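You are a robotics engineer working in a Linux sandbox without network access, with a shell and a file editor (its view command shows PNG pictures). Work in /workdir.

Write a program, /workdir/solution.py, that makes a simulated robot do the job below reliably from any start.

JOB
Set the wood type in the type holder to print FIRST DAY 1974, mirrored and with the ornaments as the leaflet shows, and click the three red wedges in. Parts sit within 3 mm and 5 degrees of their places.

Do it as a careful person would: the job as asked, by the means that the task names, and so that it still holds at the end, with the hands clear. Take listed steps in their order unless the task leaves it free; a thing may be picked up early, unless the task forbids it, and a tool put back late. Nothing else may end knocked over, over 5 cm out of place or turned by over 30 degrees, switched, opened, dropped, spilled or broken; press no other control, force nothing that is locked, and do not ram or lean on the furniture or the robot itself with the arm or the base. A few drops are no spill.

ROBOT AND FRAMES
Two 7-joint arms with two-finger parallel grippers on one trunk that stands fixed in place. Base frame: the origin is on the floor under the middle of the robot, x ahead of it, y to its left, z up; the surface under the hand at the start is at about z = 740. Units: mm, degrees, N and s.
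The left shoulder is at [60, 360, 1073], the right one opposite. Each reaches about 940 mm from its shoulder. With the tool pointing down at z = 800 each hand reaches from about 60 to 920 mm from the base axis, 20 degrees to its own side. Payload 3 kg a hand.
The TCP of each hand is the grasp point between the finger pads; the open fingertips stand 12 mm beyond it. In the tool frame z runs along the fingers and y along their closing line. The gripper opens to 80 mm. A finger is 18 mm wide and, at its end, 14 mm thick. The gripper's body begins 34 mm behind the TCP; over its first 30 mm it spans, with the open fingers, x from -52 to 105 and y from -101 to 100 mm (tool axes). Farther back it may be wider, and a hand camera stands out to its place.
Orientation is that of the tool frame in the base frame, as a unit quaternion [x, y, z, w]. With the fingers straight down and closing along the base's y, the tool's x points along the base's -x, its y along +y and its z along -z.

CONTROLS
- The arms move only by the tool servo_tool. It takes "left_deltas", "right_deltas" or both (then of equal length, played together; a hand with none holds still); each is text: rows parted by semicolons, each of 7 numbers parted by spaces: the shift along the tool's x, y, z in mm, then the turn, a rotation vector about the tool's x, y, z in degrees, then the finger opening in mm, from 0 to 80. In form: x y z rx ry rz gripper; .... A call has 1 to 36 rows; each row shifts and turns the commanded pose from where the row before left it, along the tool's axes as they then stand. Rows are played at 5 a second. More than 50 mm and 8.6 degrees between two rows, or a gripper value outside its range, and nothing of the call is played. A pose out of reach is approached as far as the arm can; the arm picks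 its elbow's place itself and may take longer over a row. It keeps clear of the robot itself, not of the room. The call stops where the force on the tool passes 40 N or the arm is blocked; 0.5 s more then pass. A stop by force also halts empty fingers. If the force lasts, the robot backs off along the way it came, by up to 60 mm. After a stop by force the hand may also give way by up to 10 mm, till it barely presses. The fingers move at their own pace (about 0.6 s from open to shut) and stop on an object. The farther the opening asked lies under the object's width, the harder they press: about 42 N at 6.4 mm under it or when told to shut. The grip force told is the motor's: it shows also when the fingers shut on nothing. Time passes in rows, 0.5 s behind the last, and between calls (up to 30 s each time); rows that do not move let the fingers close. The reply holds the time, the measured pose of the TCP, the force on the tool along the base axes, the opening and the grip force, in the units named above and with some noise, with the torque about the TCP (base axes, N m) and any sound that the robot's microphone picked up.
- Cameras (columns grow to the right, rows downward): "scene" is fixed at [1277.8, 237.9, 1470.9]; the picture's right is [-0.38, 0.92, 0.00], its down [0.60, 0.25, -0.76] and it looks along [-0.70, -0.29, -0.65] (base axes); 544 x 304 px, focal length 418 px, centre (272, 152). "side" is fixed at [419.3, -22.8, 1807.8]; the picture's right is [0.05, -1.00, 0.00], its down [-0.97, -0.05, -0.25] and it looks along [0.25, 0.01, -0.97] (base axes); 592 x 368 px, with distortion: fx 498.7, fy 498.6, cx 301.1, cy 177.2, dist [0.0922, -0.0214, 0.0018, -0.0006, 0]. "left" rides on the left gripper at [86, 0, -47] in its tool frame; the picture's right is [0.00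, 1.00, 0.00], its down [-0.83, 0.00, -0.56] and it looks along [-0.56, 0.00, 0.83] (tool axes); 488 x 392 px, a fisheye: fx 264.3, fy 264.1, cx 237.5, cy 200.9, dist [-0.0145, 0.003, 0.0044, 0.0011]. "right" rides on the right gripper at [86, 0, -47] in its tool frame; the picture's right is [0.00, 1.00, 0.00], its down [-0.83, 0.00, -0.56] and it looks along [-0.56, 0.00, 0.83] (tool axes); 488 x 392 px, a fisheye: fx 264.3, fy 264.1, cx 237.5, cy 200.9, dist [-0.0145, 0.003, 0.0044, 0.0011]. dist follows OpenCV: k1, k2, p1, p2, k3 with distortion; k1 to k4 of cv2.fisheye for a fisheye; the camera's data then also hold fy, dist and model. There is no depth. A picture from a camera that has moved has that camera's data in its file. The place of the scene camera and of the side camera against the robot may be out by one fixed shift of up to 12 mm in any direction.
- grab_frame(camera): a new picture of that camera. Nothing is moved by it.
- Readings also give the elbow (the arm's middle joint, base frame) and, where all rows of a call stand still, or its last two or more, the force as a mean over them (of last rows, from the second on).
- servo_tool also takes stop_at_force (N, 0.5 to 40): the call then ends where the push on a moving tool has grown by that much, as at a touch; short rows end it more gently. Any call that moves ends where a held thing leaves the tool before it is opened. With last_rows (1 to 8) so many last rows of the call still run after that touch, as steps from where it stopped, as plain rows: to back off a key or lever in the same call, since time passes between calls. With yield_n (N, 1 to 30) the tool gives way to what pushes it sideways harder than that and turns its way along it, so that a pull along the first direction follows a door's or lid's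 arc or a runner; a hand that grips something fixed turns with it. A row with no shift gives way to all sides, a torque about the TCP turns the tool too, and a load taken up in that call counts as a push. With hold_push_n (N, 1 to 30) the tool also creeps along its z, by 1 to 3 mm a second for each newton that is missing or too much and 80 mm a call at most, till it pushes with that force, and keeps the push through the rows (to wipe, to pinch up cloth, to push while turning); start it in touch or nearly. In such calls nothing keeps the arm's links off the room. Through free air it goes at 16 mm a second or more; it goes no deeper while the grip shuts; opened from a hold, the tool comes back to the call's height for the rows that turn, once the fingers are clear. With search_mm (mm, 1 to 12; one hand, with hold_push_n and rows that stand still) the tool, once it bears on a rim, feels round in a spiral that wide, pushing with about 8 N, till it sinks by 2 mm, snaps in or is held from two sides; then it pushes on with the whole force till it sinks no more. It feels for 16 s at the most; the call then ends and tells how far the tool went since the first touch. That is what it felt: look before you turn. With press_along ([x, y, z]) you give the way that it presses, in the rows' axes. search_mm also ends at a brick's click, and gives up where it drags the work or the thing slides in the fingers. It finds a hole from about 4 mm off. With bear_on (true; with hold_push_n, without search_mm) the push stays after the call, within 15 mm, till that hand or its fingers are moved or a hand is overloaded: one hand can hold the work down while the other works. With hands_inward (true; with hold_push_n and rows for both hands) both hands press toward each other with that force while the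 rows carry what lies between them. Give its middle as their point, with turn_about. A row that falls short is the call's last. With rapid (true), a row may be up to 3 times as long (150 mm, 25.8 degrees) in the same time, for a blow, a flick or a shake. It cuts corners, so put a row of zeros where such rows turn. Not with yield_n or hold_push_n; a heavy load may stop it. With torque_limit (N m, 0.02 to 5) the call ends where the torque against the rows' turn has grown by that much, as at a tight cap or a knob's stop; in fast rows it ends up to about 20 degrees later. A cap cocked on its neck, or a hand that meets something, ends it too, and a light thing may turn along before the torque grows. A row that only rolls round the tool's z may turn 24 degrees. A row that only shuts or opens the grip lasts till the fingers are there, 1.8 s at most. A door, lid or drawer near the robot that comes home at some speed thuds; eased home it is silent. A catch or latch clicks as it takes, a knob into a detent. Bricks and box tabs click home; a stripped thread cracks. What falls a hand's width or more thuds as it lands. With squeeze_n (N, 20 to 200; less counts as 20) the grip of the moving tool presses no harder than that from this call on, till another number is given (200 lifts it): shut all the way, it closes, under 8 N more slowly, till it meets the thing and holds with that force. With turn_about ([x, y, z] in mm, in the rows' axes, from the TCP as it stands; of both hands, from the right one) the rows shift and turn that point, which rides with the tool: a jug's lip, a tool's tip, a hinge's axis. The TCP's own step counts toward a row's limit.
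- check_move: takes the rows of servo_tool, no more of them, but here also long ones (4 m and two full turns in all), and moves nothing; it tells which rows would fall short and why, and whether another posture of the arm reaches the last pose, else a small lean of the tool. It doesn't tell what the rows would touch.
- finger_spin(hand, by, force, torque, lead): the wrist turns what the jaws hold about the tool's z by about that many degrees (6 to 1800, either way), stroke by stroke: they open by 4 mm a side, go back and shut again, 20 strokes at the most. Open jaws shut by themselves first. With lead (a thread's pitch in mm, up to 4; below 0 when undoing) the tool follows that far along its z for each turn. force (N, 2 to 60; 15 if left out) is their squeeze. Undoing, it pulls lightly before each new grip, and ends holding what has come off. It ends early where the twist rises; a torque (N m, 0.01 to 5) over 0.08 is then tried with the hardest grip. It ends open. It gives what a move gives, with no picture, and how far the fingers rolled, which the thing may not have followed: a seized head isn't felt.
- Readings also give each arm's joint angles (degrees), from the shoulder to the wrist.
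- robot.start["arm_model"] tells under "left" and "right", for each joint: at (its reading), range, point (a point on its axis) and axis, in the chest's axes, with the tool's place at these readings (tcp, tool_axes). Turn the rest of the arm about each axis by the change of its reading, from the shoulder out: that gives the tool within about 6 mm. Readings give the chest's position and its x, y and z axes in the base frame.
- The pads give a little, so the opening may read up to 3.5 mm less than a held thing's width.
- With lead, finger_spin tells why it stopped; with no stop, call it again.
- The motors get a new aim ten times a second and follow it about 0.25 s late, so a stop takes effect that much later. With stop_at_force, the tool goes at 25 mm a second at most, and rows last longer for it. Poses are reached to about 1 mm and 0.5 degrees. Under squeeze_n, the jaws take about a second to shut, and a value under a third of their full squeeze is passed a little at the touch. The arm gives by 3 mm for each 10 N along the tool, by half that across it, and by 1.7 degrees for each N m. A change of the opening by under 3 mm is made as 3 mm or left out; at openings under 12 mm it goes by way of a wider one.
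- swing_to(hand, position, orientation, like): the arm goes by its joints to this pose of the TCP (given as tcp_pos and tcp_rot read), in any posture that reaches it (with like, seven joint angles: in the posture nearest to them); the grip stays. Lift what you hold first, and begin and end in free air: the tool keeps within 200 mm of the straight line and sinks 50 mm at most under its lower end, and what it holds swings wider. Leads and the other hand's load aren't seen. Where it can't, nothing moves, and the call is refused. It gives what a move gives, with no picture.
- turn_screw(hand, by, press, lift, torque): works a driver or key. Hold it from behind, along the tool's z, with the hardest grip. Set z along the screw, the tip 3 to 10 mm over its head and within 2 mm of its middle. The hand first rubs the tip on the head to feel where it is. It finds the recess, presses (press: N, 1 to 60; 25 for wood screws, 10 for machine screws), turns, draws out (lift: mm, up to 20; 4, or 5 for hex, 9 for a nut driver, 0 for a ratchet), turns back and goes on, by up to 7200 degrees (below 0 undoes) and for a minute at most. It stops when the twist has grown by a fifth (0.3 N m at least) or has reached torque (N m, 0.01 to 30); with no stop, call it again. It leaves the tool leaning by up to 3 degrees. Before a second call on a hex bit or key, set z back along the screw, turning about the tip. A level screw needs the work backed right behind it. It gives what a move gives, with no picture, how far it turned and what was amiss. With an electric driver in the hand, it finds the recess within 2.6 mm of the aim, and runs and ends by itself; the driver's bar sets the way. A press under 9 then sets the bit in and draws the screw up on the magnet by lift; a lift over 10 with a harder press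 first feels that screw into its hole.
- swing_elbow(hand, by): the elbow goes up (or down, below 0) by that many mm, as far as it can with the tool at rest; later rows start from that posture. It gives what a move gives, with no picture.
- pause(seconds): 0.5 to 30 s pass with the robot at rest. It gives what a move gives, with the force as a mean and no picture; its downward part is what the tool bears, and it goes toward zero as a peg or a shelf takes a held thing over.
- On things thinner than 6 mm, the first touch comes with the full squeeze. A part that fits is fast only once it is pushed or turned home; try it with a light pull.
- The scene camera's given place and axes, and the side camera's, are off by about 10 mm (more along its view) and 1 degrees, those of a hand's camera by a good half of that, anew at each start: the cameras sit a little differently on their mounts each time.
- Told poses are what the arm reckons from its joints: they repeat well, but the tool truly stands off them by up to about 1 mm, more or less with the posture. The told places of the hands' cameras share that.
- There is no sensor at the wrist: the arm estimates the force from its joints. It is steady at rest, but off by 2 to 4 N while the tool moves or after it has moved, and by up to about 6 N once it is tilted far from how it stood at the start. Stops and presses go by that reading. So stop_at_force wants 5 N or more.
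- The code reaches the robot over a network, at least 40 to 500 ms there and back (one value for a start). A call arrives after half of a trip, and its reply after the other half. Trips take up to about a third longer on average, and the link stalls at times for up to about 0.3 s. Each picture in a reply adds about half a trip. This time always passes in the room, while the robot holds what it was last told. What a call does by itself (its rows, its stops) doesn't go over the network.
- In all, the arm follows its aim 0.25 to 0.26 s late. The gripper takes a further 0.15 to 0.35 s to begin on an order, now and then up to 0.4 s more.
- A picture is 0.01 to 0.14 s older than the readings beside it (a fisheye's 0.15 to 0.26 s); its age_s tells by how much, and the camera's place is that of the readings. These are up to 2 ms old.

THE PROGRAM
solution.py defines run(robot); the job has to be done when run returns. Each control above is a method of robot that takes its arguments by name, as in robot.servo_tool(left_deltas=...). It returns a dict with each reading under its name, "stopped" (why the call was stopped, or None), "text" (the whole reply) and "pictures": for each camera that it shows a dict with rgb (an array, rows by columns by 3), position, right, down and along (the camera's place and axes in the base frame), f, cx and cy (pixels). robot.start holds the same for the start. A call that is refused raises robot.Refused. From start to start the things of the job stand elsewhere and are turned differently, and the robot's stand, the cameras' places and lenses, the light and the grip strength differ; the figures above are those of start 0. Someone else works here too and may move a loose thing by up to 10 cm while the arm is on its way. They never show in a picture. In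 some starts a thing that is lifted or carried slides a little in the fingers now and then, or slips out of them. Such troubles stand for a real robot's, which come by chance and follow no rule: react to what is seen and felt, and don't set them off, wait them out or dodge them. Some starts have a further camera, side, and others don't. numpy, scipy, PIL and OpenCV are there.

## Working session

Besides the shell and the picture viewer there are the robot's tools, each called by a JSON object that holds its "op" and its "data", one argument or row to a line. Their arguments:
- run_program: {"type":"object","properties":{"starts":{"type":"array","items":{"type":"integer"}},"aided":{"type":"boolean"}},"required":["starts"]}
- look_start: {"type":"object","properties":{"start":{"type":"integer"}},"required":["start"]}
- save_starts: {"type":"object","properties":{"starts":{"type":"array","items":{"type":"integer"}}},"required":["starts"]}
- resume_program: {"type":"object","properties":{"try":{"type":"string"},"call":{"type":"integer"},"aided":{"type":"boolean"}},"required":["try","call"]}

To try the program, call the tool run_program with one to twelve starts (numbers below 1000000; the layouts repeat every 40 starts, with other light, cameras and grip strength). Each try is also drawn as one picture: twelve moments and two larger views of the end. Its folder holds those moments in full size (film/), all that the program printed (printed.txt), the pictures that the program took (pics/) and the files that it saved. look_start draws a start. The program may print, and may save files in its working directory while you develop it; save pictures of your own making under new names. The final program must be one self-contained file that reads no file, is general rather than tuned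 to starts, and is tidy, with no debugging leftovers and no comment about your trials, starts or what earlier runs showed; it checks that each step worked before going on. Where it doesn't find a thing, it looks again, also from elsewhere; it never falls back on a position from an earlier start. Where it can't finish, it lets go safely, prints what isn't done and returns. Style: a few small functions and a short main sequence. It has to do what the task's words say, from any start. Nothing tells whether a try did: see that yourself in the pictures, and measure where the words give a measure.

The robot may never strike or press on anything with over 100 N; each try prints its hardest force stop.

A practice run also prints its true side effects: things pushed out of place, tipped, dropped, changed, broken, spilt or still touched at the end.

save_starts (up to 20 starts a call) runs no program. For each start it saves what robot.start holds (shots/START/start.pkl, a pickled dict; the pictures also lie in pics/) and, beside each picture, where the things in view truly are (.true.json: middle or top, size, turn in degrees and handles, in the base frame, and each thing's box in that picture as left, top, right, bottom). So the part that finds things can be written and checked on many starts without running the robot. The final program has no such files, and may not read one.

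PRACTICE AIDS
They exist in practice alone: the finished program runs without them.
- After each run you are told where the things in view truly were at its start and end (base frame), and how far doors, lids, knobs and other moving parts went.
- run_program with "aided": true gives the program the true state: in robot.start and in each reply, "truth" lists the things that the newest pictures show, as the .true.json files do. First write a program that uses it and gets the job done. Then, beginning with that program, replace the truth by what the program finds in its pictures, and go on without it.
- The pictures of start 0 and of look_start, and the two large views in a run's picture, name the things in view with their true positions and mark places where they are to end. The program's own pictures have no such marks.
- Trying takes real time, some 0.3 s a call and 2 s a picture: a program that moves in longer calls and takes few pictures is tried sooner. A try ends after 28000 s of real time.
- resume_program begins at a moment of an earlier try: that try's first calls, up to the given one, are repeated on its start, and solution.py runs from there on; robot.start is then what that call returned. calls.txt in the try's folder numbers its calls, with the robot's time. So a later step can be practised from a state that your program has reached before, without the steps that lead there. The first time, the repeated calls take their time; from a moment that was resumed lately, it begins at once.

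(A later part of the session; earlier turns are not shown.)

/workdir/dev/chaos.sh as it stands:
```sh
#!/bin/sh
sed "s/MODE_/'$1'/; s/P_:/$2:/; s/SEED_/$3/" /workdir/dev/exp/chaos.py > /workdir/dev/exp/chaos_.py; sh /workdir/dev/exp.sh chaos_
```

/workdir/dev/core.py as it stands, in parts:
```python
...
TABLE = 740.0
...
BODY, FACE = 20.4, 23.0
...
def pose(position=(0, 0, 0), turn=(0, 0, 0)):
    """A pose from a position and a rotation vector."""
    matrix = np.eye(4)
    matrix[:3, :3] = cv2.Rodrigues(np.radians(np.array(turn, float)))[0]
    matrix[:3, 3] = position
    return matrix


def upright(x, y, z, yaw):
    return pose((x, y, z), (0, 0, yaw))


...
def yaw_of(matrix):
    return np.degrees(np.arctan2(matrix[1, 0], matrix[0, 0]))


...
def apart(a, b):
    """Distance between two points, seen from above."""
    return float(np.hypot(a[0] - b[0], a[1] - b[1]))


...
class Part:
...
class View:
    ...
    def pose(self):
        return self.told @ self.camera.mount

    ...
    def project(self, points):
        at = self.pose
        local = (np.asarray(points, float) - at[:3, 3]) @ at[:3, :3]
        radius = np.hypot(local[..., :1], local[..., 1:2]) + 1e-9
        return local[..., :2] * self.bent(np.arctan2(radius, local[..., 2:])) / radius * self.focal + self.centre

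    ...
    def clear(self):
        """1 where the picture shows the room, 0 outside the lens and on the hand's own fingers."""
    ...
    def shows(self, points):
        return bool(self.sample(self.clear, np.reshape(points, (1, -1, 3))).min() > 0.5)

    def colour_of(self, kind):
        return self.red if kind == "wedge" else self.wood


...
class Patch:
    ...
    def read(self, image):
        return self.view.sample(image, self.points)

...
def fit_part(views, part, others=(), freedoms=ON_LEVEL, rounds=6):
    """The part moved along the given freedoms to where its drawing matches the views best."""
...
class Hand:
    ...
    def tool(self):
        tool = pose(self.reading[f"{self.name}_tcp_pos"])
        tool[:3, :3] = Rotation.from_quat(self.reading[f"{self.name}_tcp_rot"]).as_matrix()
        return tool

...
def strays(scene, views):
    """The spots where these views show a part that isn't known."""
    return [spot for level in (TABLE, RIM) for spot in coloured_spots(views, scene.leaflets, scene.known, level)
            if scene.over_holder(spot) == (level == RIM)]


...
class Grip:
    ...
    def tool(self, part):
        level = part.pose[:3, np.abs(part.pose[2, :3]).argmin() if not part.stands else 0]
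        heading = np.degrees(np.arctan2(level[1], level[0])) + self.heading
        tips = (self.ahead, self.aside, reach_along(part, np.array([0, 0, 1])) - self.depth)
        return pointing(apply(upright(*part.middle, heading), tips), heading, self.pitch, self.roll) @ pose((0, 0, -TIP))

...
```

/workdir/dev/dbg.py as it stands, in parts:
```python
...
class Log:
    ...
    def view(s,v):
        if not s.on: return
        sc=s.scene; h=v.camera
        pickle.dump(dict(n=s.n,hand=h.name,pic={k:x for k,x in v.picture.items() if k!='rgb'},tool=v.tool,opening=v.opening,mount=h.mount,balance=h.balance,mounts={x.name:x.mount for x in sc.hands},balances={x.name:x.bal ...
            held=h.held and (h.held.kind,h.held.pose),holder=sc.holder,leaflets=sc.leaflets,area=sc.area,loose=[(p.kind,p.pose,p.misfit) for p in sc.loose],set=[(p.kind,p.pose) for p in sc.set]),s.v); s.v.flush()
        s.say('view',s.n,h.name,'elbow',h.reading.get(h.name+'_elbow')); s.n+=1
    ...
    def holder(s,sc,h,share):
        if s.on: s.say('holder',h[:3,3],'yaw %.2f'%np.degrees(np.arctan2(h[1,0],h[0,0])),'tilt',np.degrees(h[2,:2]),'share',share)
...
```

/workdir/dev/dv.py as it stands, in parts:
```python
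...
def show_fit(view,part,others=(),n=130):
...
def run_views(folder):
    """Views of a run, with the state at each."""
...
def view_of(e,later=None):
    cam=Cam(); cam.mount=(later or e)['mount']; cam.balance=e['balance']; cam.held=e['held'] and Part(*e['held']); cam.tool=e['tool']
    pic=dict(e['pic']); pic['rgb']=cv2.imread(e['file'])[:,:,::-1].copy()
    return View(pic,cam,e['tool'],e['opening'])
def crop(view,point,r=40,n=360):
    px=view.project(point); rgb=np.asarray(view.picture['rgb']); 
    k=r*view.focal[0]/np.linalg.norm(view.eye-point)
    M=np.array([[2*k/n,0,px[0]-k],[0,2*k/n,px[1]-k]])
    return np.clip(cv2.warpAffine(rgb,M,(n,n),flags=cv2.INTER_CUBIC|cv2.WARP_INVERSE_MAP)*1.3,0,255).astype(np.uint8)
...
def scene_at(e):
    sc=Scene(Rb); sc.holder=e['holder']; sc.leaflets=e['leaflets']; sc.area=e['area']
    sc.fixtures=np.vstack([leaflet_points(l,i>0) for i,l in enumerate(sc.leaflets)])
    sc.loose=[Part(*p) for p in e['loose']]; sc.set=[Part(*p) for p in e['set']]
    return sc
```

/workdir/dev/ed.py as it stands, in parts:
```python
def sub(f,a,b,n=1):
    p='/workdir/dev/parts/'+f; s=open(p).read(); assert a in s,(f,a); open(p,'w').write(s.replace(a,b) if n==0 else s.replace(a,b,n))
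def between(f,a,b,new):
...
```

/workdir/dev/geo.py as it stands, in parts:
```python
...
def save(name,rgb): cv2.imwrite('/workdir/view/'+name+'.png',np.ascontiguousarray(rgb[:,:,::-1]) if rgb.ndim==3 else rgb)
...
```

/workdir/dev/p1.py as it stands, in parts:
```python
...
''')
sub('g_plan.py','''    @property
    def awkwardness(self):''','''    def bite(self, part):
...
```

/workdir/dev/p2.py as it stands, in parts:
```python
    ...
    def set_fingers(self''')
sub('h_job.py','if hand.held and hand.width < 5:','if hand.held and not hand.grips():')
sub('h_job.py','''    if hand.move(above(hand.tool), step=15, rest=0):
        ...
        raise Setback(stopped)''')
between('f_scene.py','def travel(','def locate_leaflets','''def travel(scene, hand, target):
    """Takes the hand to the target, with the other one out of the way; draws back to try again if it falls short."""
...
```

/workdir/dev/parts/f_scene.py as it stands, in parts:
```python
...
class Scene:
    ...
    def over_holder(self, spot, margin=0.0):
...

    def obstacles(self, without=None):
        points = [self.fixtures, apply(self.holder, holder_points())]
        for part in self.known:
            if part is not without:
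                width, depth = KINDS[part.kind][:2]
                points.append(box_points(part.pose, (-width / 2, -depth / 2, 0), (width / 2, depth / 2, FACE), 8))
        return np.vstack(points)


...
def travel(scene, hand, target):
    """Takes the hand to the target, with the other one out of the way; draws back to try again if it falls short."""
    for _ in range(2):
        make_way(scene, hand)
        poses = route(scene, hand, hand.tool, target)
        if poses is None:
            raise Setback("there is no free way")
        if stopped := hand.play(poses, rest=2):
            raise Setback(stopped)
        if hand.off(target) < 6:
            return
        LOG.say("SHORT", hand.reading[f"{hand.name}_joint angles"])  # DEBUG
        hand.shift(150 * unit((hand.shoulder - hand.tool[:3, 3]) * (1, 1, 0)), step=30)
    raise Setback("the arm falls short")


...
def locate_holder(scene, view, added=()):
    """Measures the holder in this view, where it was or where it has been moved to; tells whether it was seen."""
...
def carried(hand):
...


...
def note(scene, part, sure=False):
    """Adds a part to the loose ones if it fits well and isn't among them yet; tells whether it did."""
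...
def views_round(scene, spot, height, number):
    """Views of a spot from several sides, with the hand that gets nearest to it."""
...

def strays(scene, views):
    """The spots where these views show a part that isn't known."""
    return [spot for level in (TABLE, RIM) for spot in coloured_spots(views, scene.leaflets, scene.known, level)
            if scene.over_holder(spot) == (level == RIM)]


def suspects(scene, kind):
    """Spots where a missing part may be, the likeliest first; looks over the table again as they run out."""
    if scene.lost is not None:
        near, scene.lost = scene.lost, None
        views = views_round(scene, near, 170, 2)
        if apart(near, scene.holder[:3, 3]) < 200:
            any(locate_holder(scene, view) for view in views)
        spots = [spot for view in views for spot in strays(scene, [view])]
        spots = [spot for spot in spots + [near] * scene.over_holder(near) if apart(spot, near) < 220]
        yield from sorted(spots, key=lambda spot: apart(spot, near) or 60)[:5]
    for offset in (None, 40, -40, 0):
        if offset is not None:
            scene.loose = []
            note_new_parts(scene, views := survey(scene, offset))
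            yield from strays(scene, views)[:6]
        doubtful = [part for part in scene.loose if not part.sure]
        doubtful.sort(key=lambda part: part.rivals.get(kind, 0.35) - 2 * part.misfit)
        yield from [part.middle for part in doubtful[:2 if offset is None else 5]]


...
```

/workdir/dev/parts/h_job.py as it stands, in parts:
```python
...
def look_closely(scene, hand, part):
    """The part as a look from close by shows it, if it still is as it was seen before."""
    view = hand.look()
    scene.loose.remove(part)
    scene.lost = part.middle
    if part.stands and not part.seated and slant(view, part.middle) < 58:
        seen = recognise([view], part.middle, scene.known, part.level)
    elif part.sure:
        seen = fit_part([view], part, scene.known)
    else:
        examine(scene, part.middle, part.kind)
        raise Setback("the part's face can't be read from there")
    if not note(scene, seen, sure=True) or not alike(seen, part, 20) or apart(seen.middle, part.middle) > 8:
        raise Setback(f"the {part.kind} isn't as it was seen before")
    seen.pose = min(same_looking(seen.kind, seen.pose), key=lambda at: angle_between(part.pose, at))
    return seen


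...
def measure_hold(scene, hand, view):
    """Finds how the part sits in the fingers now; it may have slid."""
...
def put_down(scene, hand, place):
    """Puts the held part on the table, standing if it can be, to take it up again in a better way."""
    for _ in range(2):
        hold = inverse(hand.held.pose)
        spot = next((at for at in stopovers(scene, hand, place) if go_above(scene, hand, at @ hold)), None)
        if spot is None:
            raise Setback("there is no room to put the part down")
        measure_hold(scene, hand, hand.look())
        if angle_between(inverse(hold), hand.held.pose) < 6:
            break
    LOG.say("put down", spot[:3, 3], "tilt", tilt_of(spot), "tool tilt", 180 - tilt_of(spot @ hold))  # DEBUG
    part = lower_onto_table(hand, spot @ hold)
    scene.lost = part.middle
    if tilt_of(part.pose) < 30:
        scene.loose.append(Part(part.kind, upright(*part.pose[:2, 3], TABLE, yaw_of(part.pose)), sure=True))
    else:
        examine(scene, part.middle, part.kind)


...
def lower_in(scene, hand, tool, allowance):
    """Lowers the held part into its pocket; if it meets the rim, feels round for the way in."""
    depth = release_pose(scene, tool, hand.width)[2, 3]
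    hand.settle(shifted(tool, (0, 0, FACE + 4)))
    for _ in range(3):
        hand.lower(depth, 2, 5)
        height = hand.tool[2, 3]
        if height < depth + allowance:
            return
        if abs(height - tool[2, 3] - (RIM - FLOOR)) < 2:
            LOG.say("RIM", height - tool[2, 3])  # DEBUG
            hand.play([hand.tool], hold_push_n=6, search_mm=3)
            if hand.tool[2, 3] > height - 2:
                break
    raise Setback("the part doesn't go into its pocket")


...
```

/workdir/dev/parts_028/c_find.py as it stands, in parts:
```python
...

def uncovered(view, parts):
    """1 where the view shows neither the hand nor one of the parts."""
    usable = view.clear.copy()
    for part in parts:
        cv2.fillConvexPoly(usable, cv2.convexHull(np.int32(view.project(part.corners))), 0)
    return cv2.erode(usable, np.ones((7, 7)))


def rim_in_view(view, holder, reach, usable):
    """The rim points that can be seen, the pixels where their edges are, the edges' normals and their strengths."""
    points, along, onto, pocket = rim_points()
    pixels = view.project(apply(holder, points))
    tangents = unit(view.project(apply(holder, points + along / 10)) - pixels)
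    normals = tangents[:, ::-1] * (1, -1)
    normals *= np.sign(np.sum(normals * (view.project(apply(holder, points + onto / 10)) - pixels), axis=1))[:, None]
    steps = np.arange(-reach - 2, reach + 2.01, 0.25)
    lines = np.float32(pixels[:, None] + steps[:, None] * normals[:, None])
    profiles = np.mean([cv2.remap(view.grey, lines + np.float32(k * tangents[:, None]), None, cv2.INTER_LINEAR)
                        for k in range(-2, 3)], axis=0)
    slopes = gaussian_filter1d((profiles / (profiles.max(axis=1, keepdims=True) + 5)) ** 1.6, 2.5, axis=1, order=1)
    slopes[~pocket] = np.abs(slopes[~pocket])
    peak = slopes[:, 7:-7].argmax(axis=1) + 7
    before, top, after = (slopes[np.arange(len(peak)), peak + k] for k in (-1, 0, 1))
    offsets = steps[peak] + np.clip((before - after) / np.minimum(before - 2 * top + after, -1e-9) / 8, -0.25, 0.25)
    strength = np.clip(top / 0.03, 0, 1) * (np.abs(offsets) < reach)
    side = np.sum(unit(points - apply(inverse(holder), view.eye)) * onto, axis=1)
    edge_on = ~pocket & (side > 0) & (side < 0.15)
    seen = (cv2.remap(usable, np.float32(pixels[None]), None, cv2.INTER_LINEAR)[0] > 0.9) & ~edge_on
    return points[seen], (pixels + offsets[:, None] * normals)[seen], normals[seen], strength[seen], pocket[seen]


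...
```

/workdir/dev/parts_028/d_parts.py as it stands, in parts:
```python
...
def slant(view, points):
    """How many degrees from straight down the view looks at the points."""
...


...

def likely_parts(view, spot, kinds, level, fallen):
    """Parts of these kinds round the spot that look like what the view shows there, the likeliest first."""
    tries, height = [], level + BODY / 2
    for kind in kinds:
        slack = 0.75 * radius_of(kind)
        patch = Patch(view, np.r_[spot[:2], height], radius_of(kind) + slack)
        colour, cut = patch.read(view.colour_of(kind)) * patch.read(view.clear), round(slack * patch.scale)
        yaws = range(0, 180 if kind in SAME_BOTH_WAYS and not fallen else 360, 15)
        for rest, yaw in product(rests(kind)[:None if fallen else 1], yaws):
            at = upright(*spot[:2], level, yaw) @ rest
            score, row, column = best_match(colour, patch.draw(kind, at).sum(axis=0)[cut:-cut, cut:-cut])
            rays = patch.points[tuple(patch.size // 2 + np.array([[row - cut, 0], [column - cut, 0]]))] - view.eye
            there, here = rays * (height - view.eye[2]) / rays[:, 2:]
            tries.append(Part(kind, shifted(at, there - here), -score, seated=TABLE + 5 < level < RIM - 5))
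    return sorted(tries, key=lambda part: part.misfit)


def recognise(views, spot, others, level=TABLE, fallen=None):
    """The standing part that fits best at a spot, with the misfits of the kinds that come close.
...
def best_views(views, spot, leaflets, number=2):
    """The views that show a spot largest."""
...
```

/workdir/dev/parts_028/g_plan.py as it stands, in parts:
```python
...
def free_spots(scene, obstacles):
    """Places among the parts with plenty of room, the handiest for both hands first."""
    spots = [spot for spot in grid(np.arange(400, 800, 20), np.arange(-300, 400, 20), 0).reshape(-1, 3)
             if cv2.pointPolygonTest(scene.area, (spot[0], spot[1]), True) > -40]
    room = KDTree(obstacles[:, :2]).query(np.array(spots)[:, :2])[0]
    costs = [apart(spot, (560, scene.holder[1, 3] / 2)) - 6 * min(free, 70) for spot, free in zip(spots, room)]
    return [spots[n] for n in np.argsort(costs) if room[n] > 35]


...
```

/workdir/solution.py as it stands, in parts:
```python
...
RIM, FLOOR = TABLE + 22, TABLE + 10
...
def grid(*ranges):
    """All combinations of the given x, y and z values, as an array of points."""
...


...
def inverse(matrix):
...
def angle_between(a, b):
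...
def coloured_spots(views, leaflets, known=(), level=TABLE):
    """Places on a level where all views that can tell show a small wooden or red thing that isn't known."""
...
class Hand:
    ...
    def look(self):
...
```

{"op": "run_program", "data": {
  "starts": [10,12]
}}

```text
start 10: the program ran to its end; ended at 2314 s after 1151 calls; force stops 0; side effects: none; picture: runs/029_start10/film.png
truly, at the start (base frame, mm): type holder middle [656.0, 15.0, 751.0], turned -169.0 degrees; letter f type middle [706.0, -348.0, 752.0], turned -156.0 degrees; letter i type middle [610.0, 122.0, 752.0], turned -139.0 degrees; letter r type middle [648.0, 117.0, 752.0], turned 13.0 degrees; letter s type middle [655.0, -314.0, 752.0], turned 95.0 degrees; letter t type middle [614.0, -84.0, 752.0], turned 91.0 degrees; letter d type middle [604.0, -237.0, 752.0], turned -163.0 degrees; letter a type middle [679.0, -274.0, 752.0], turned -14.0 degrees; letter y type middle [786.0, 326.0, 752.0], turned 18.0 degrees; post horn type middle [791.0, -18.0, 752.0], turned -19.0 degrees; star type middle [658.0, 320.0, 752.0], turned -99.0 degrees; figure one type middle [552.0, -302.0, 752.0], turned -77.0 degrees; figure nine type middle [510.0, 309.0, 752.0], turned 144.0 degrees; figure seven type middle [689.0, 234.0, 752.0], turned -146.0 degrees; figure four type middle [847.0, 335.0, 752.0], turned -62.0 degrees; star type middle [744.0, 119.0, 752.0], turned -148.0 degrees
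truly, at the end (base frame, mm): type holder middle [656.0, 15.0, 751.0], turned -169.0 degrees; letter f type middle [605.0, -29.0, 762.0], turned -169.0 degrees; letter i type middle [617.0, -27.0, 762.0], turned -169.0 degrees; letter r type middle [630.0, -24.0, 762.0], turned -169.0 degrees; letter s type middle [644.0, -22.0, 762.0], turned 11.0 degrees; letter t type middle [659.0, -18.0, 762.0], turned -170.0 degrees; letter d type middle [593.0, 3.0, 762.0], turned -169.0 degrees; letter a type middle [610.0, 6.0, 762.0], turned -169.0 degrees; letter y type middle [626.0, 9.0, 762.0], turned -169.0 degrees; post horn type middle [652.0, 14.0, 762.0], turned -169.0 degrees; star type middle [584.0, 35.0, 762.0], turned -169.0 degrees; figure one type middle [598.0, 38.0, 762.0], turned -169.0 degrees; figure nine type middle [610.0, 40.0, 762.0], turned -169.0 degrees; figure seven type middle [624.0, 43.0, 762.0], turned -169.0 degrees; figure four type middle [639.0, 46.0, 762.0], turned -169.0 degrees; star type middle [655.0, 49.0, 762.0], turned -170.0 degrees
While setting the F: dropped.
While setting the F: the F has slipped out of the fingers.
While setting the I: dropped.
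While setting the R: dropped.
While setting the T: dropped.
While setting the D: dropped.
While setting the star: dropped.
While setting the 1: the 1 has slipped out of the fingers.
While setting the 1: the 1 isn't as it was seen before.
While setting the 9: dropped.
While setting the 7: dropped.
While setting the 4: dropped.
While setting the 4: the 4 has slipped out of the fingers.
While setting the 4: the 4 isn't as it was seen before.
While setting the star: dropped.
While setting the wedge: dropped.
While setting the wedge: dropped.
While setting the wedge: the wedge has slipped out of the fingers.
The type is set and the three wedges have clicked in.

start 12: the program ran to its end; ended at 1163 s after 448 calls; force stops 0; side effects: none; picture: runs/029_start12/film.png
truly, at the start (base frame, mm): type holder middle [659.0, 68.0, 751.0], turned 88.0 degrees; letter f type middle [610.0, -105.0, 752.0], turned -139.0 degrees; letter i type middle [775.0, 149.0, 752.0], turned 0.0 degrees; letter r type middle [488.0, 292.0, 752.0], turned 10.0 degrees; letter s type middle [778.0, -103.0, 752.0], turned -160.0 degrees; letter t type middle [497.0, 68.0, 752.0], turned 85.0 degrees; letter d type middle [628.0, -187.0, 752.0], turned -24.0 degrees; letter a type middle [750.0, -6.0, 752.0], turned 146.0 degrees; letter y type middle [756.0, 54.0, 752.0], turned -122.0 degrees; post horn type middle [765.0, -341.0, 752.0], turned -84.0 degrees; star type middle [689.0, 371.0, 752.0], turned -121.0 degrees; figure one type middle [723.0, -224.0, 752.0], turned -73.0 degrees; figure nine type middle [845.0, 295.0, 752.0], turned 60.0 degrees; figure seven type middle [669.0, 238.0, 752.0], turned 5.0 degrees; figure four type middle [423.0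, 215.0, 752.0], turned 117.0 degrees; star type middle [569.0, 198.0, 752.0], turned 27.0 degrees
truly, at the end (base frame, mm): type holder middle [659.0, 68.0, 751.0], turned 88.0 degrees; letter f type middle [518.0, -16.0, 752.0], turned -140.0 degrees; letter i type middle [775.0, 149.0, 752.0], turned 0.0 degrees; letter r type middle [488.0, 292.0, 752.0], turned 10.0 degrees; letter s type middle [778.0, -103.0, 752.0], turned -160.0 degrees; letter t type middle [514.0, -39.0, 752.0], turned 66.0 degrees; letter d type middle [628.0, -187.0, 752.0], turned -24.0 degrees; letter a type middle [750.0, -6.0, 752.0], turned 146.0 degrees; letter y type middle [756.0, 54.0, 752.0], turned -122.0 degrees; post horn type middle [765.0, -341.0, 752.0], turned -84.0 degrees; star type middle [689.0, 371.0, 752.0], turned -121.0 degrees; figure one type middle [723.0, -224.0, 752.0], turned -73.0 degrees; figure nine type middle [845.0, 295.0, 752.0], turned 60.0 degrees; figure seven type middle [669.0, 238.0, 752.0], turned 5.0 degrees; figure four type middle [423.0, 215.0, 752.0], turned 117.0 degrees; star type middle [569.0, 198.0, 752.0], turned 27.0 degrees
While setting the F: dropped.
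While setting the F: the F isn't as it was seen before.
Not done: a F can't be found. Still to be set: ['F', 'I', 'R', 'S', 'T', 'D', 'A', 'Y', 'horn', 'star', '1', '9', '7', '4', 'star', 'waves', 'wedge', 'wedge', 'wedge']
```

```bash
cd /workdir; f=runs/029_start12/debug.txt; n=$(grep -n "DROP" $f | head -1 | cut -d: -f1); sed -n "$n,\$p" $f | grep -v -E "  move|view [0-9]" | head -90 | cut -c1-170; echo; grep -E "DROP|examined|put down|approach|SETBACK" runs/029_start10/debug.txt | cut -c1-150 | head -70
```

```text
 133 DROP F table [487.59 232.58 809.93] [158.29 176.26  47.93]
 133 SETBACK dropped
 157 examined F [509.81 214.03 750.3 ] yaw 45.2 up 0.00 misfit 0.05
 157 leaning F [509.9 214.  749.7] yaw 45.2 up 0.01 misfit 0.05
 157 note F [509.81 214.03 750.3 ] yaw 45.2 up 0.00 misfit 0.05
 157 approach F right Grip(heading=90, pitch=18, roll=0, depth=5, ahead=-3, aside=0.0)
 165 note F [510.86 211.95 750.3 ] yaw 42.9 up 0.00 misfit 0.16
 172 hold F change [ 0.59  1.19 -0.  ] [-0.  0. -0.] misfit 0.37
 172 hold F change [-3.93  0.98  3.23] [ 0.  -1.1 -0. ] misfit 0.37
 172 put down [520.   -20.   742.49] tilt 14.00 tool tilt 58.00
 179 approach F left Grip(heading=180, pitch=0, roll=0.0, depth=4.9, ahead=0.0, aside=0.0)
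 186 note F [517.88 -15.85 750.2 ] yaw -140.0 up 1.00 misfit 0.24
 186 SETBACK the F isn't as it was seen before
 195 holder [657.94  68.1  762.24] yaw 88.26 tilt [-0.02  0.  ] share 0.99
 210 examined T [512.87 -39.36 750.2 ] yaw 66.4 up 1.00 misfit 0.16
 210 leaning T [512.85 -39.08 750.61] yaw 66.4 up 1.00 misfit 0.15
 210 note T [512.87 -39.36 750.2 ] yaw 66.4 up 1.00 misfit 0.16
 223 examined F [ 471.8  -230.52  746.5 ] yaw -30.0 up 0.00 misfit 9.00
 223 leaning F [ 471.8  -230.52  746.5 ] yaw -30.0 up 0.00 misfit 9.00
 223 note F [ 471.8  -230.52  746.5 ] yaw -30.0 up 0.00 misfit 9.00
 240 examined E [ 664.03 -109.24  750.2 ] yaw -88.6 up 1.00 misfit 0.10
 240 leaning E [ 664.07 -109.25  750.44] yaw -88.7 up 1.00 misfit 0.10
 240 note E [ 664.03 -109.24  750.2 ] yaw -88.6 up 1.00 misfit 0.10
 245 elbow [-114.1, 535.2, 1286.8] [-67.1, 387.2, 1373.0]
 262 examined I [774.64 149.75 750.2 ] yaw -0.6 up 1.00 misfit 0.12
 262 leaning I [775.35 149.77 749.71] yaw -0.2 up 1.00 misfit 0.11
 262 note I [774.64 149.75 750.2 ] yaw -0.6 up 1.00 misfit 0.12
 292 elbow [339.8, -270.9, 1217.0] [339.1, -303.1, 1231.9]
 307 note wedge [ 840.29 -314.2   750.2 ] yaw 59.0 up 1.00 misfit 0.05
 307 note wedge [ 634.79 -270.27  750.2 ] yaw 38.0 up 1.00 misfit 0.04
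 308 note wedge [ 617.17 -147.36  750.2 ] yaw -174.6 up 1.00 misfit 0.04
 310 note waves [ 561.45 -192.44  750.2 ] yaw 14.8 up 1.00 misfit 0.13
 311 note star [689.21 371.47 750.2 ] yaw 58.8 up 1.00 misfit 0.13
 312 note A [749.28  -5.61 750.2 ] yaw 145.2 up 1.00 misfit 0.12
 314 note D [ 627.84 -186.41  750.2 ] yaw -24.0 up 1.00 misfit 0.11
 315 note L [664.53 320.69 750.2 ] yaw 87.4 up 1.00 misfit 0.13
 316 note horn [ 763.64 -339.89  750.2 ] yaw -83.4 up 1.00 misfit 0.10
 317 note T [512.64 -39.03 750.2 ] yaw 66.0 up 1.00 misfit 0.17
 318 note E [1028.76 -301.68  750.2 ] yaw 164.5 up 1.00 misfit 2.79
 319 note horn [1033.24 -346.13  750.2 ] yaw 84.4 up 1.00 misfit 2.39
 320 note Y [756.15  54.41 750.2 ] yaw -121.2 up 1.00 misfit 0.12
 322 note star [569.28 199.15 750.2 ] yaw 27.4 up 1.00 misfit 0.08
 323 note 9 [844.72 294.72 750.2 ] yaw 60.8 up 1.00 misfit 0.15
 324 note 1 [ 722.26 -223.    750.2 ] yaw -73.1 up 1.00 misfit 0.08
 325 note 7 [668.79 238.45 750.2 ] yaw 5.9 up 1.00 misfit 0.16
 327 note S [ 777.42 -102.66  750.2 ] yaw 19.2 up 1.00 misfit 0.13
 328 note 2 [ 783.81 -174.05  750.2 ] yaw -84.0 up 1.00 misfit 0.10
 329 note I [775.03 149.89 750.2 ] yaw 0.2 up 1.00 misfit 0.13
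 330 note E [ 664.17 -109.24  750.2 ] yaw -88.5 up 1.00 misfit 0.08
 331 note waves [ 530.43 -637.16  750.2 ] yaw 24.0 up 1.00 misfit 0.35
 332 note 4 [423.09 215.87 750.2 ] yaw 117.0 up 1.00 misfit 0.15
 334 note R [488.22 292.71 750.2 ] yaw 10.6 up 1.00 misfit 0.17
 334 note star [ 865.46 -215.93  750.2 ] yaw 105.0 up 1.00 misfit 9.00
 335 note I [994.58 471.99 750.2 ] yaw 28.3 up 1.00 misfit 9.00
 354 examined F [1036.73 -310.63  746.5 ] yaw -165.0 up 0.00 misfit 9.00
 354 leaning F [1036.73 -310.63  746.5 ] yaw -165.0 up 0.00 misfit 9.00
 354 note F [1036.73 -310.63  746.5 ] yaw -165.0 up 0.00 misfit 9.00
 356 examined F [1030.54 -329.69  746.5 ] yaw 0.0 up 0.00 misfit 9.00
 356 leaning F [1030.54 -329.69  746.5 ] yaw 0.0 up 0.00 misfit 9.00
 356 note F [1030.54 -329.69  746.5 ] yaw 0.0 up 0.00 misfit 9.00
 373 examined F [ 512.61 -598.1   746.5 ] yaw -132.7 up 0.00 misfit 0.96
 373 leaning F [ 512.73 -599.73  748.67] yaw -30.6 up -0.04 misfit 0.95
 373 note F [ 512.61 -598.1   746.5 ] yaw -132.7 up 0.00 misfit 0.96
 392 examined F [521.34 -11.63 750.3 ] yaw 52.1 up 0.00 misfit 0.31
 392 leaning F [520.82 -12.43 750.09] yaw 50.9 up -0.04 misfit 0.31
 392 note F [521.34 -11.63 750.3 ] yaw 52.1 up 0.00 misfit 0.31
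 415 examined waves [429.98 202.88 750.2 ] yaw -2.6 up 1.00 misfit 0.41
 415 leaning waves [429.1  206.7  748.93] yaw -0.5 up 1.00 misfit 0.39
 415 note waves [429.98 202.88 750.2 ] yaw -2.6 up 1.00 misfit 0.41
 425 elbow [350.8, -238.0, 1158.1] [356.1, -263.2, 1171.1]
 433 examined F [ 872.71 -215.07  752.8 ] yaw 0.0 up -1.00 misfit 9.00
 433 leaning F [ 872.71 -215.07  752.8 ] yaw 0.0 up -1.00 misfit 9.00
 433 note F [ 872.71 -215.07  752.8 ] yaw 0.0 up -1.00 misfit 9.00
 453 examined E [ 664.17 -109.27  750.2 ] yaw -88.6 up 1.00 misfit 0.10
 453 leaning E [ 664.18 -109.31  750.62] yaw -88.5 up 1.00 misfit 0.10
 453 note E [ 664.17 -109.27  750.2 ] yaw -88.6 up 1.00 misfit 0.10
 477 examined I [774.81 149.79 750.2 ] yaw -0.5 up 1.00 misfit 0.12
 477 leaning I [775.47 149.84 749.89] yaw -0.2 up 1.00 misfit 0.11
 477 note I [774.81 149.79 750.2 ] yaw -0.5 up 1.00 misfit 0.12
 481 elbow [305.0, 183.0, 1197.1] [330.0, 269.8, 1233.0]
 499 examined R [487.98 292.52 750.2 ] yaw 10.6 up 1.00 misfit 0.18
 499 leaning R [488.06 292.72 750.43] yaw 10.7 up 1.00 misfit 0.18
 499 note R [487.98 292.52 750.2 ] yaw 10.6 up 1.00 misfit 0.18
 506 elbow [-106.9, -492.0, 1321.0] [-60.1, -362.9, 1377.1]
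 523 examined T [512.78 -39.17 750.2 ] yaw 66.4 up 1.00 misfit 0.15
 523 leaning T [512.8  -38.85 750.49] yaw 66.4 up 1.00 misfit 0.15
 523 note T [512.78 -39.17 750.2 ] yaw 66.4 up 1.00 misfit 0.15
 546 examined L [664.62 320.63 750.2 ] yaw 88.1 up 1.00 misfit 0.13
 546 leaning L [665.11 320.62 750.14] yaw 88.3 up 1.00 misfit 0.13
 546 note L [664.62 320.63 750.2 ] yaw 88.1 up 1.00 misfit 0.13

 111 approach F right Grip(heading=180, pitch=0, roll=0.0, depth=4.9, ahead=0.0, aside=0.0)
 136 DROP F table [687.98 -70.73 820.69] [-15.13  90.78  58.69]
 136 SETBACK dropped
 159 examined F [ 728.31 -138.61  746.5 ] yaw 94.9 up 0.00 misfit 0.05
 159 approach F right Grip(heading=180, pitch=0, roll=0, depth=5, ahead=0, aside=0.0)
 171 SETBACK the F has slipped out of the fingers
 194 examined F [ 628.05 -122.13  746.5 ] yaw 168.5 up 0.00 misfit 0.06
 194 approach F right Grip(heading=270, pitch=0, roll=0, depth=5, ahead=0, aside=0.0)
 209 put down [510.2 -20.  746.5] tilt 90.00 tool tilt 0.81
 230 examined F [501.34 -20.59 746.5 ] yaw 179.6 up 0.00 misfit 0.05
 230 approach F right Grip(heading=180, pitch=23, roll=0, depth=5, ahead=-3, aside=0.0)
 246 put down [500.   -20.   741.24] tilt 11.00 tool tilt 55.64
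 253 approach F right Grip(heading=180, pitch=0, roll=0.0, depth=4.9, ahead=0.0, aside=0.0)
 274 approach I right Grip(heading=0, pitch=0, roll=0.0, depth=4.9, ahead=0.0, aside=0.0)
 287 DROP I table [ 515.95 -152.74  811.43] [168.85 138.83  49.13]
 287 SETBACK dropped
 312 examined I [535.59 -82.3  750.2 ] yaw 74.3 up 1.00 misfit 0.07
 312 approach I right Grip(heading=0, pitch=0, roll=0.0, depth=4.9, ahead=0.0, aside=0.0)
 340 approach R left Grip(heading=0, pitch=0, roll=0.0, depth=4.9, ahead=0.0, aside=0.0)
 355 DROP R table [561.61 190.56 811.77] [  60.12 -190.03   49.42]
 355 SETBACK dropped
 380 examined R [608.81  94.34 747.45] yaw -30.9 up 0.00 misfit 0.04
 381 approach R right Grip(heading=90, pitch=10, roll=0, depth=2.5, ahead=0, aside=0.0)
 397 put down [500.   -20.   742.91] tilt 23.00 tool tilt 57.00
 405 approach R right Grip(heading=180, pitch=0, roll=0.0, depth=4.9, ahead=0.0, aside=0.0)
 435 approach S right Grip(heading=0, pitch=0, roll=0.0, depth=4.9, ahead=0.0, aside=0.0)
 464 approach T left Grip(heading=180, pitch=0, roll=0.0, depth=4.9, ahead=0.0, aside=0.0)
 482 DROP T table [511.93 124.5  811.39] [ 121.49 -134.51   48.82]
 482 SETBACK dropped
 509 examined T [506.02 122.82 750.2 ] yaw 104.8 up 1.00 misfit 0.07
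 509 approach T left Grip(heading=180, pitch=0, roll=0.0, depth=4.9, ahead=0.0, aside=0.0)
 546 approach D right Grip(heading=180, pitch=0, roll=0.0, depth=4.9, ahead=0.0, aside=0.0)
 564 DROP D table [ 609.09 -246.89  811.88] [ 95.6  248.95  49.89]
 564 SETBACK dropped
 591 examined D [ 582.67 -200.58  748.  ] yaw 42.8 up 0.00 misfit 0.05
 591 approach D right Grip(heading=270, pitch=23, roll=0, depth=5, ahead=-3, aside=0.0)
 608 put down [500.   -20.   741.53] tilt 11.00 tool tilt 56.40
 616 approach D left Grip(heading=180, pitch=0, roll=0.0, depth=4.9, ahead=0.0, aside=0.0)
 648 approach A right Grip(heading=0, pitch=0, roll=0.0, depth=4.9, ahead=0.0, aside=0.0)
 734 approach Y left Grip(heading=0, pitch=0, roll=0.0, depth=4.9, ahead=0.0, aside=0.0)
 797 approach horn right Grip(heading=0, pitch=8, roll=0.0, depth=4.9, ahead=0.0, aside=0.0)
 846 approach star left Grip(heading=0, pitch=0, roll=0.0, depth=4.9, ahead=0.0, aside=0.0)
 870 DROP star table [550.81 128.57 811.83] [  82.22 -131.08   50.22]
 870 SETBACK dropped
 900 examined star [578.83 214.78 750.3 ] yaw -46.8 up 0.00 misfit 0.06
 900 approach star right Grip(heading=90, pitch=23, roll=0, depth=7.5, ahead=-3, aside=0.0)
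 921 put down [500.   -20.   741.97] tilt 11.00 tool tilt 56.00
 929 approach star right Grip(heading=0, pitch=0, roll=0.0, depth=4.9, ahead=0.0, aside=0.0)
 955 approach 1 right Grip(heading=180, pitch=0, roll=0.0, depth=4.9, ahead=0.0, aside=0.0)
 967 SETBACK the 1 has slipped out of the fingers
 968 approach 1 left Grip(heading=180, pitch=8, roll=0.0, depth=4.9, ahead=0.0, aside=0.0)
 975 SETBACK the 1 isn't as it was seen before
1001 examined wedge [664.01 681.97 750.2 ] yaw -22.1 up 1.00 misfit 0.38
1020 examined wedge [663.85 679.59 750.2 ] yaw 163.8 up 1.00 misfit 0.38
1048 examined 9 [510.07 308.88 750.2 ] yaw 143.6 up 1.00 misfit 0.09
1120 approach 1 right Grip(heading=180, pitch=0, roll=0.0, depth=4.9, ahead=0.0, aside=0.0)
1160 approach 9 left Grip(heading=180, pitch=0, roll=0.0, depth=4.9, ahead=0.0, aside=0.0)
1177 DROP 9 table [572.14 176.21 821.89] [  53.14 -173.64   60.48]
1177 SETBACK dropped
1204 examined 9 [464.92 186.63 747.  ] yaw -171.1 up 0.00 misfit 0.05
1204 approach 9 left Grip(heading=90, pitch=23, roll=0, depth=5, ahead=-3, aside=0.0)
1223 put down [500.   -20.   741.34] tilt 11.00 tool tilt 56.00
1230 approach 9 left Grip(heading=180, pitch=0, roll=0.0, depth=4.9, ahead=0.0, aside=0.0)
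1259 approach 7 left Grip(heading=180, pitch=0, roll=0.0, depth=4.9, ahead=0.0, aside=0.0)
1272 DROP 7 table [649.18 224.65 811.94] [ -31.95 -206.79   50.22]
1272 SETBACK dropped
1296 examined 7 [652.17 224.37 750.2 ] yaw -112.4 up 1.00 misfit 0.10
1296 approach 7 left Grip(heading=0, pitch=0, roll=0.0, depth=4.9, ahead=0.0, aside=0.0)
1331 approach 4 left Grip(heading=90, pitch=0, roll=0, depth=7.5, ahead=0, aside=0.0)
1348 DROP 4 table [488.08 175.85 812.8 ] [ 133.9  -189.35   51.13]
```

```bash
cd /workdir/dev; f=../runs/029_start12/debug.txt; grep -n -B8 -E "note F \[517.88|examined F \[521.34" $f | grep -E "view|note|exam" | cut -c1-120; cat > t66.py <<'E'
from dv import *
L=run_views('/workdir/runs/029_start12')
F=Part('F',upright(517.88,-15.85,740,-140)); T=Part('T',upright(512.87,-39.36,740,66.4))
ims=[]
for e in L:
    v=view_of(e)
    if e['n']>33 and np.linalg.norm(v.eye-F.middle)<170 and v.shows(F.middle) and len(ims)<8:
        f=fit_part([v],F,[T]); g=fit_part([v],F,[]); print(e['n'],f.misfit,g.misfit)
        ims.append(np.vstack([crop(v,F.middle,45,180),show_fit(v,f,[T],180)]))
save('a',np.hstack(ims))
E
python3 t66.py
```

```text
160- 184 view 38 left elbow [358.2, 380.0, 1205.2]
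161: 186 note F [517.88 -15.85 750.2 ] yaw -140.0 up 1.00 misfit 0.24
289- 373 note F [ 512.61 -598.1   746.5 ] yaw -132.7 up 0.00 misfit 0.96
291- 379 view 76 right elbow [227.9, -197.9, 1301.0]
293- 382 view 77 right elbow [237.0, -240.0, 1320.0]
295- 385 view 78 right elbow [202.0, -183.1, 1308.1]
296: 392 examined F [521.34 -11.63 750.3 ] yaw 52.1 up 0.00 misfit 0.31
38 0.08110979549813088 0.23857167500835774
41 0.11617212963424592 0.3752106014501825
42 0.1627499745278357 0.3326601328743177
43 0.13430824039973346 0.18865368635946664
76 0.1297689907335337 0.3370197091900556
77 0.1401137009013586 0.18942008667887567
78 0.14977377922960247 0.2771921070155287
94 0.12157898597968306 0.37937698770519324
```

View /workdir/view/a.png

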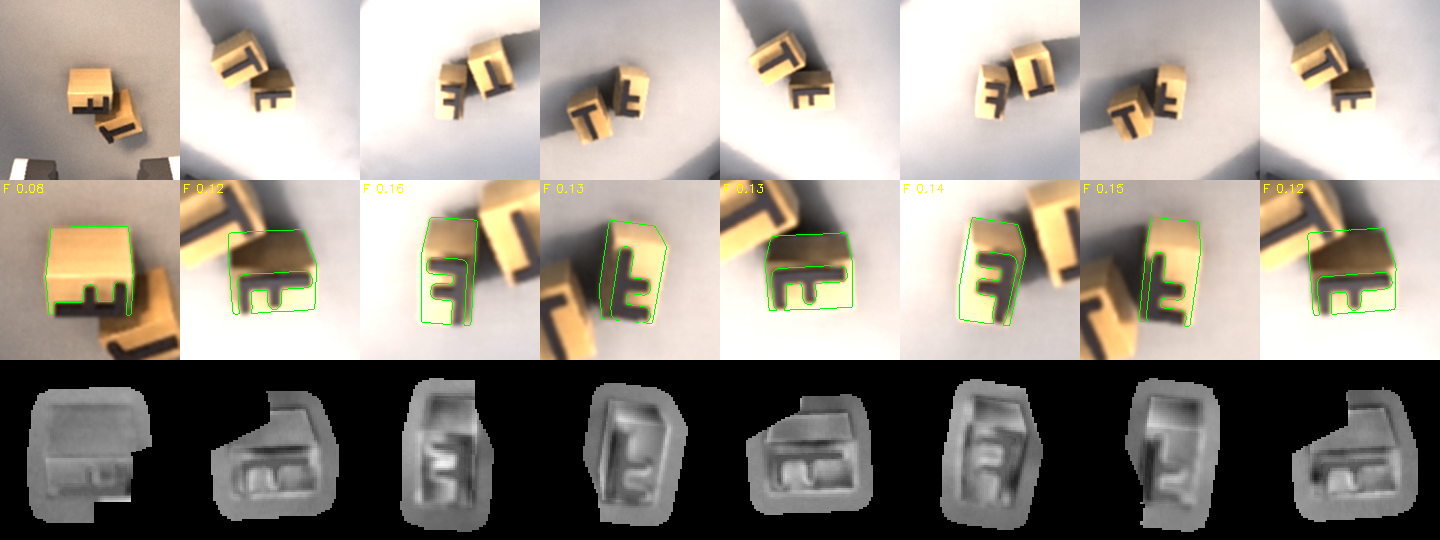

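```bash
cd /workdir/dev; cat > p3.py <<'E'
from ed import *
between('c_find.py','def uncovered(','def rim_in_view','''def uncovered(view, parts, margin=3):
    """1 where the view shows neither the hand nor one of the parts, nor is within so many pixels of them."""
    usable = view.clear.copy()
    for part in parts:
        cv2.fillConvexPoly(usable, cv2.convexHull(np.int32(view.project(part.corners))), 0)
    return cv2.erode(usable, np.ones((2 * margin + 1,) * 2))


''')
sub('d_parts.py','def likely_parts(view, spot, kinds, level, fallen):','def likely_parts(view, spot, others, kinds, level, fallen):')
sub('d_parts.py','''    tries, height = [], level + BODY / 2
''','''    tries, height = [], level + BODY / 2
    image = view.colour_of(kinds[0]) * uncovered(view, others, 0)
''')
sub('d_parts.py','patch.read(view.colour_of(kind)) * patch.read(view.clear), round','patch.read(image), round')
sub('d_parts.py','likely_parts(view, spot, kinds, level, fallen):\n            if','likely_parts(view, spot, others, kinds, level, fallen):\n            if')
E
python3 p3.py; sh build.sh; cat > t67.py <<'E'
from dv import *
L=run_views('/workdir/runs/029_start12')
F=Part('F',upright(517.88,-15.85,740,-140)); T=Part('T',upright(512.87,-39.36,740,66.4))
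def sh(t,p): print(t,p.kind,p.middle,'%.0f up %.2f %.2f'%(yaw_of(p.pose),p.pose[2,2],p.misfit))
for ns in ((41,42,43),(76,77,78)):
    vs=[view_of(L[n]) for n in ns]; sc=scene_at(L[ns[0]]); sc.loose=[T]
    for spot in ([521,-11,753],[518,-16,753]):
        spot=np.array(spot,float); bv=best_views(vs,spot,sc.leaflets,3)
        sh('fallen',recognise(bv,spot,[T],TABLE,'F')); sh('stand',recognise(bv,spot,[T]))
    print([s for s in strays(sc,vs) if apart(s,F.middle)<90])
for n in (37,38):
    v=view_of(L[n]); sc=scene_at(L[n]); 
    if L[n]['held']: sc.loose.append(Part(L[n]['held'][0],v.tool@L[n]['held'][1]))
    t=time.time(); S=[s for s in strays(sc,[v]) if apart(s,F.middle)<90]; print(n,S,time.time()-t,slant(v,T.middle))
    for s in S: sh('stray',recognise([v],s,sc.known))
save('a',np.hstack([view_of(L[n]).picture['rgb'] for n in (37,38)]))
E
python3 t67.py
```

```text
fallen F [517.25 -16.35 750.2 ] -140 up 1.00 0.15
stand F [517.25 -16.35 750.2 ] -140 up 1.00 0.15
fallen F [517.26 -16.36 750.2 ] -140 up 1.00 0.15
stand F [517.26 -16.36 750.2 ] -140 up 1.00 0.15
[array([522., -18., 753.])]
fallen F [517.11 -16.11 750.2 ] -141 up 1.00 0.15
stand F [517.11 -16.11 750.2 ] -141 up 1.00 0.15
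fallen F [517.11 -16.11 750.2 ] -141 up 1.00 0.15
stand F [517.11 -16.11 750.2 ] -141 up 1.00 0.15
[array([516., -10., 753.])]
37 [array([514., -22., 753.])] 0.2727181911468506 30.844445663859943
stray T [511.89 -25.67 750.2 ] 80 up 1.00 0.10
38 [array([516., -42., 753.])] 0.29657578468322754 45.921968127638245
stray 1 [512.38 -39.87 750.2 ] -112 up 1.00 0.19
```

View /workdir/view/a.png

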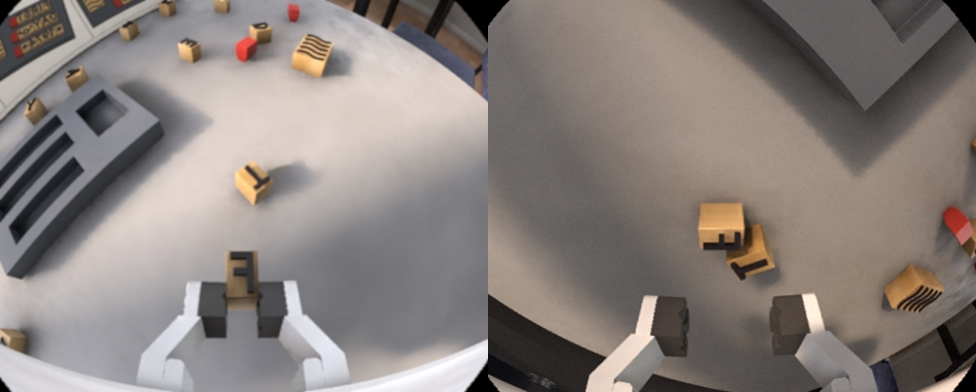

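```bash
cd /workdir/dev; cat > p4.py <<'E'
from ed import *
sub('f_scene.py','''    def obstacles(self''','''    def in_area(self, spot, margin):
        return cv2.pointPolygonTest(self.area, (float(spot[0]), float(spot[1])), True) > -margin

    def obstacles(self''')
between('f_scene.py','def strays(','    for offset in (None, 40','''def strays(scene, views):
    """The spots where these views show a part that isn't known."""
    known = scene.known + [carried(hand) for hand in scene.hands if hand.held]
    return [spot for level in (TABLE, RIM) for spot in coloured_spots(views, scene.leaflets, known, level)
            if scene.over_holder(spot) == (level == RIM) and scene.in_area(spot, 150)]


def note_neighbours(scene, view, near):
    """Adds the parts that have come to stand near a spot since it was last seen; tells whether there are any."""
    spots = [spot for spot in strays(scene, [view]) if apart(spot, near) < 70 and not scene.over_holder(spot, 10)]
    return any([note(scene, recognise([view], spot, scene.known)) for spot in spots])


def suspects(scene, kind):
    """Spots where a missing part may be, the likeliest first; looks over the table again as they run out."""
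    if scene.lost is not None:
        near, scene.lost = scene.lost, None
        views = views_round(scene, near, 170, 2)
        if apart(near, scene.holder[:3, 3]) < 200:
            any(locate_holder(scene, view) for view in views)
        for sources in ([views], [[view] for view in views], [views]):
            spots = [spot for some in sources for spot in strays(scene, some) if apart(spot, near) < 220]
            yield from sorted(spots, key=lambda spot: apart(spot, near))[:2]
        yield near
''')
sub('g_plan.py','''    spots = [spot for spot in grid(np.arange(400, 800, 20), np.arange(-300, 400, 20), 0).reshape(-1, 3)
             if cv2.pointPolygonTest(scene.area, (spot[0], spot[1]), True) > -40]
''','''    spots = grid(np.arange(400, 800, 20), np.arange(-300, 400, 20), 0).reshape(-1, 3)
    spots = [spot for spot in spots if scene.in_area(spot, 40)]
''')
sub('h_job.py','''    seen.pose = min(same_looking''','''    note_neighbours(scene, view, seen.middle)
    seen.pose = min(same_looking''')
sub('h_job.py','''    for _ in range(2):
        hold = inverse''','''    for _ in range(3):
        hold = inverse''')
sub('h_job.py','''        measure_hold(scene, hand, hand.look())
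        if angle_between(inverse(hold), hand.held.pose) < 6:
''','''        measure_hold(scene, hand, view := hand.look())
        if not note_neighbours(scene, view, spot[:3, 3]) and angle_between(inverse(hold), hand.held.pose) < 6:
''')
E
python3 p4.py; sh chaos.sh holder 0.4 0; python3 -c "import ast;ast.parse(open('/workdir/solution.py').read())"
```

```text
(no output)
```

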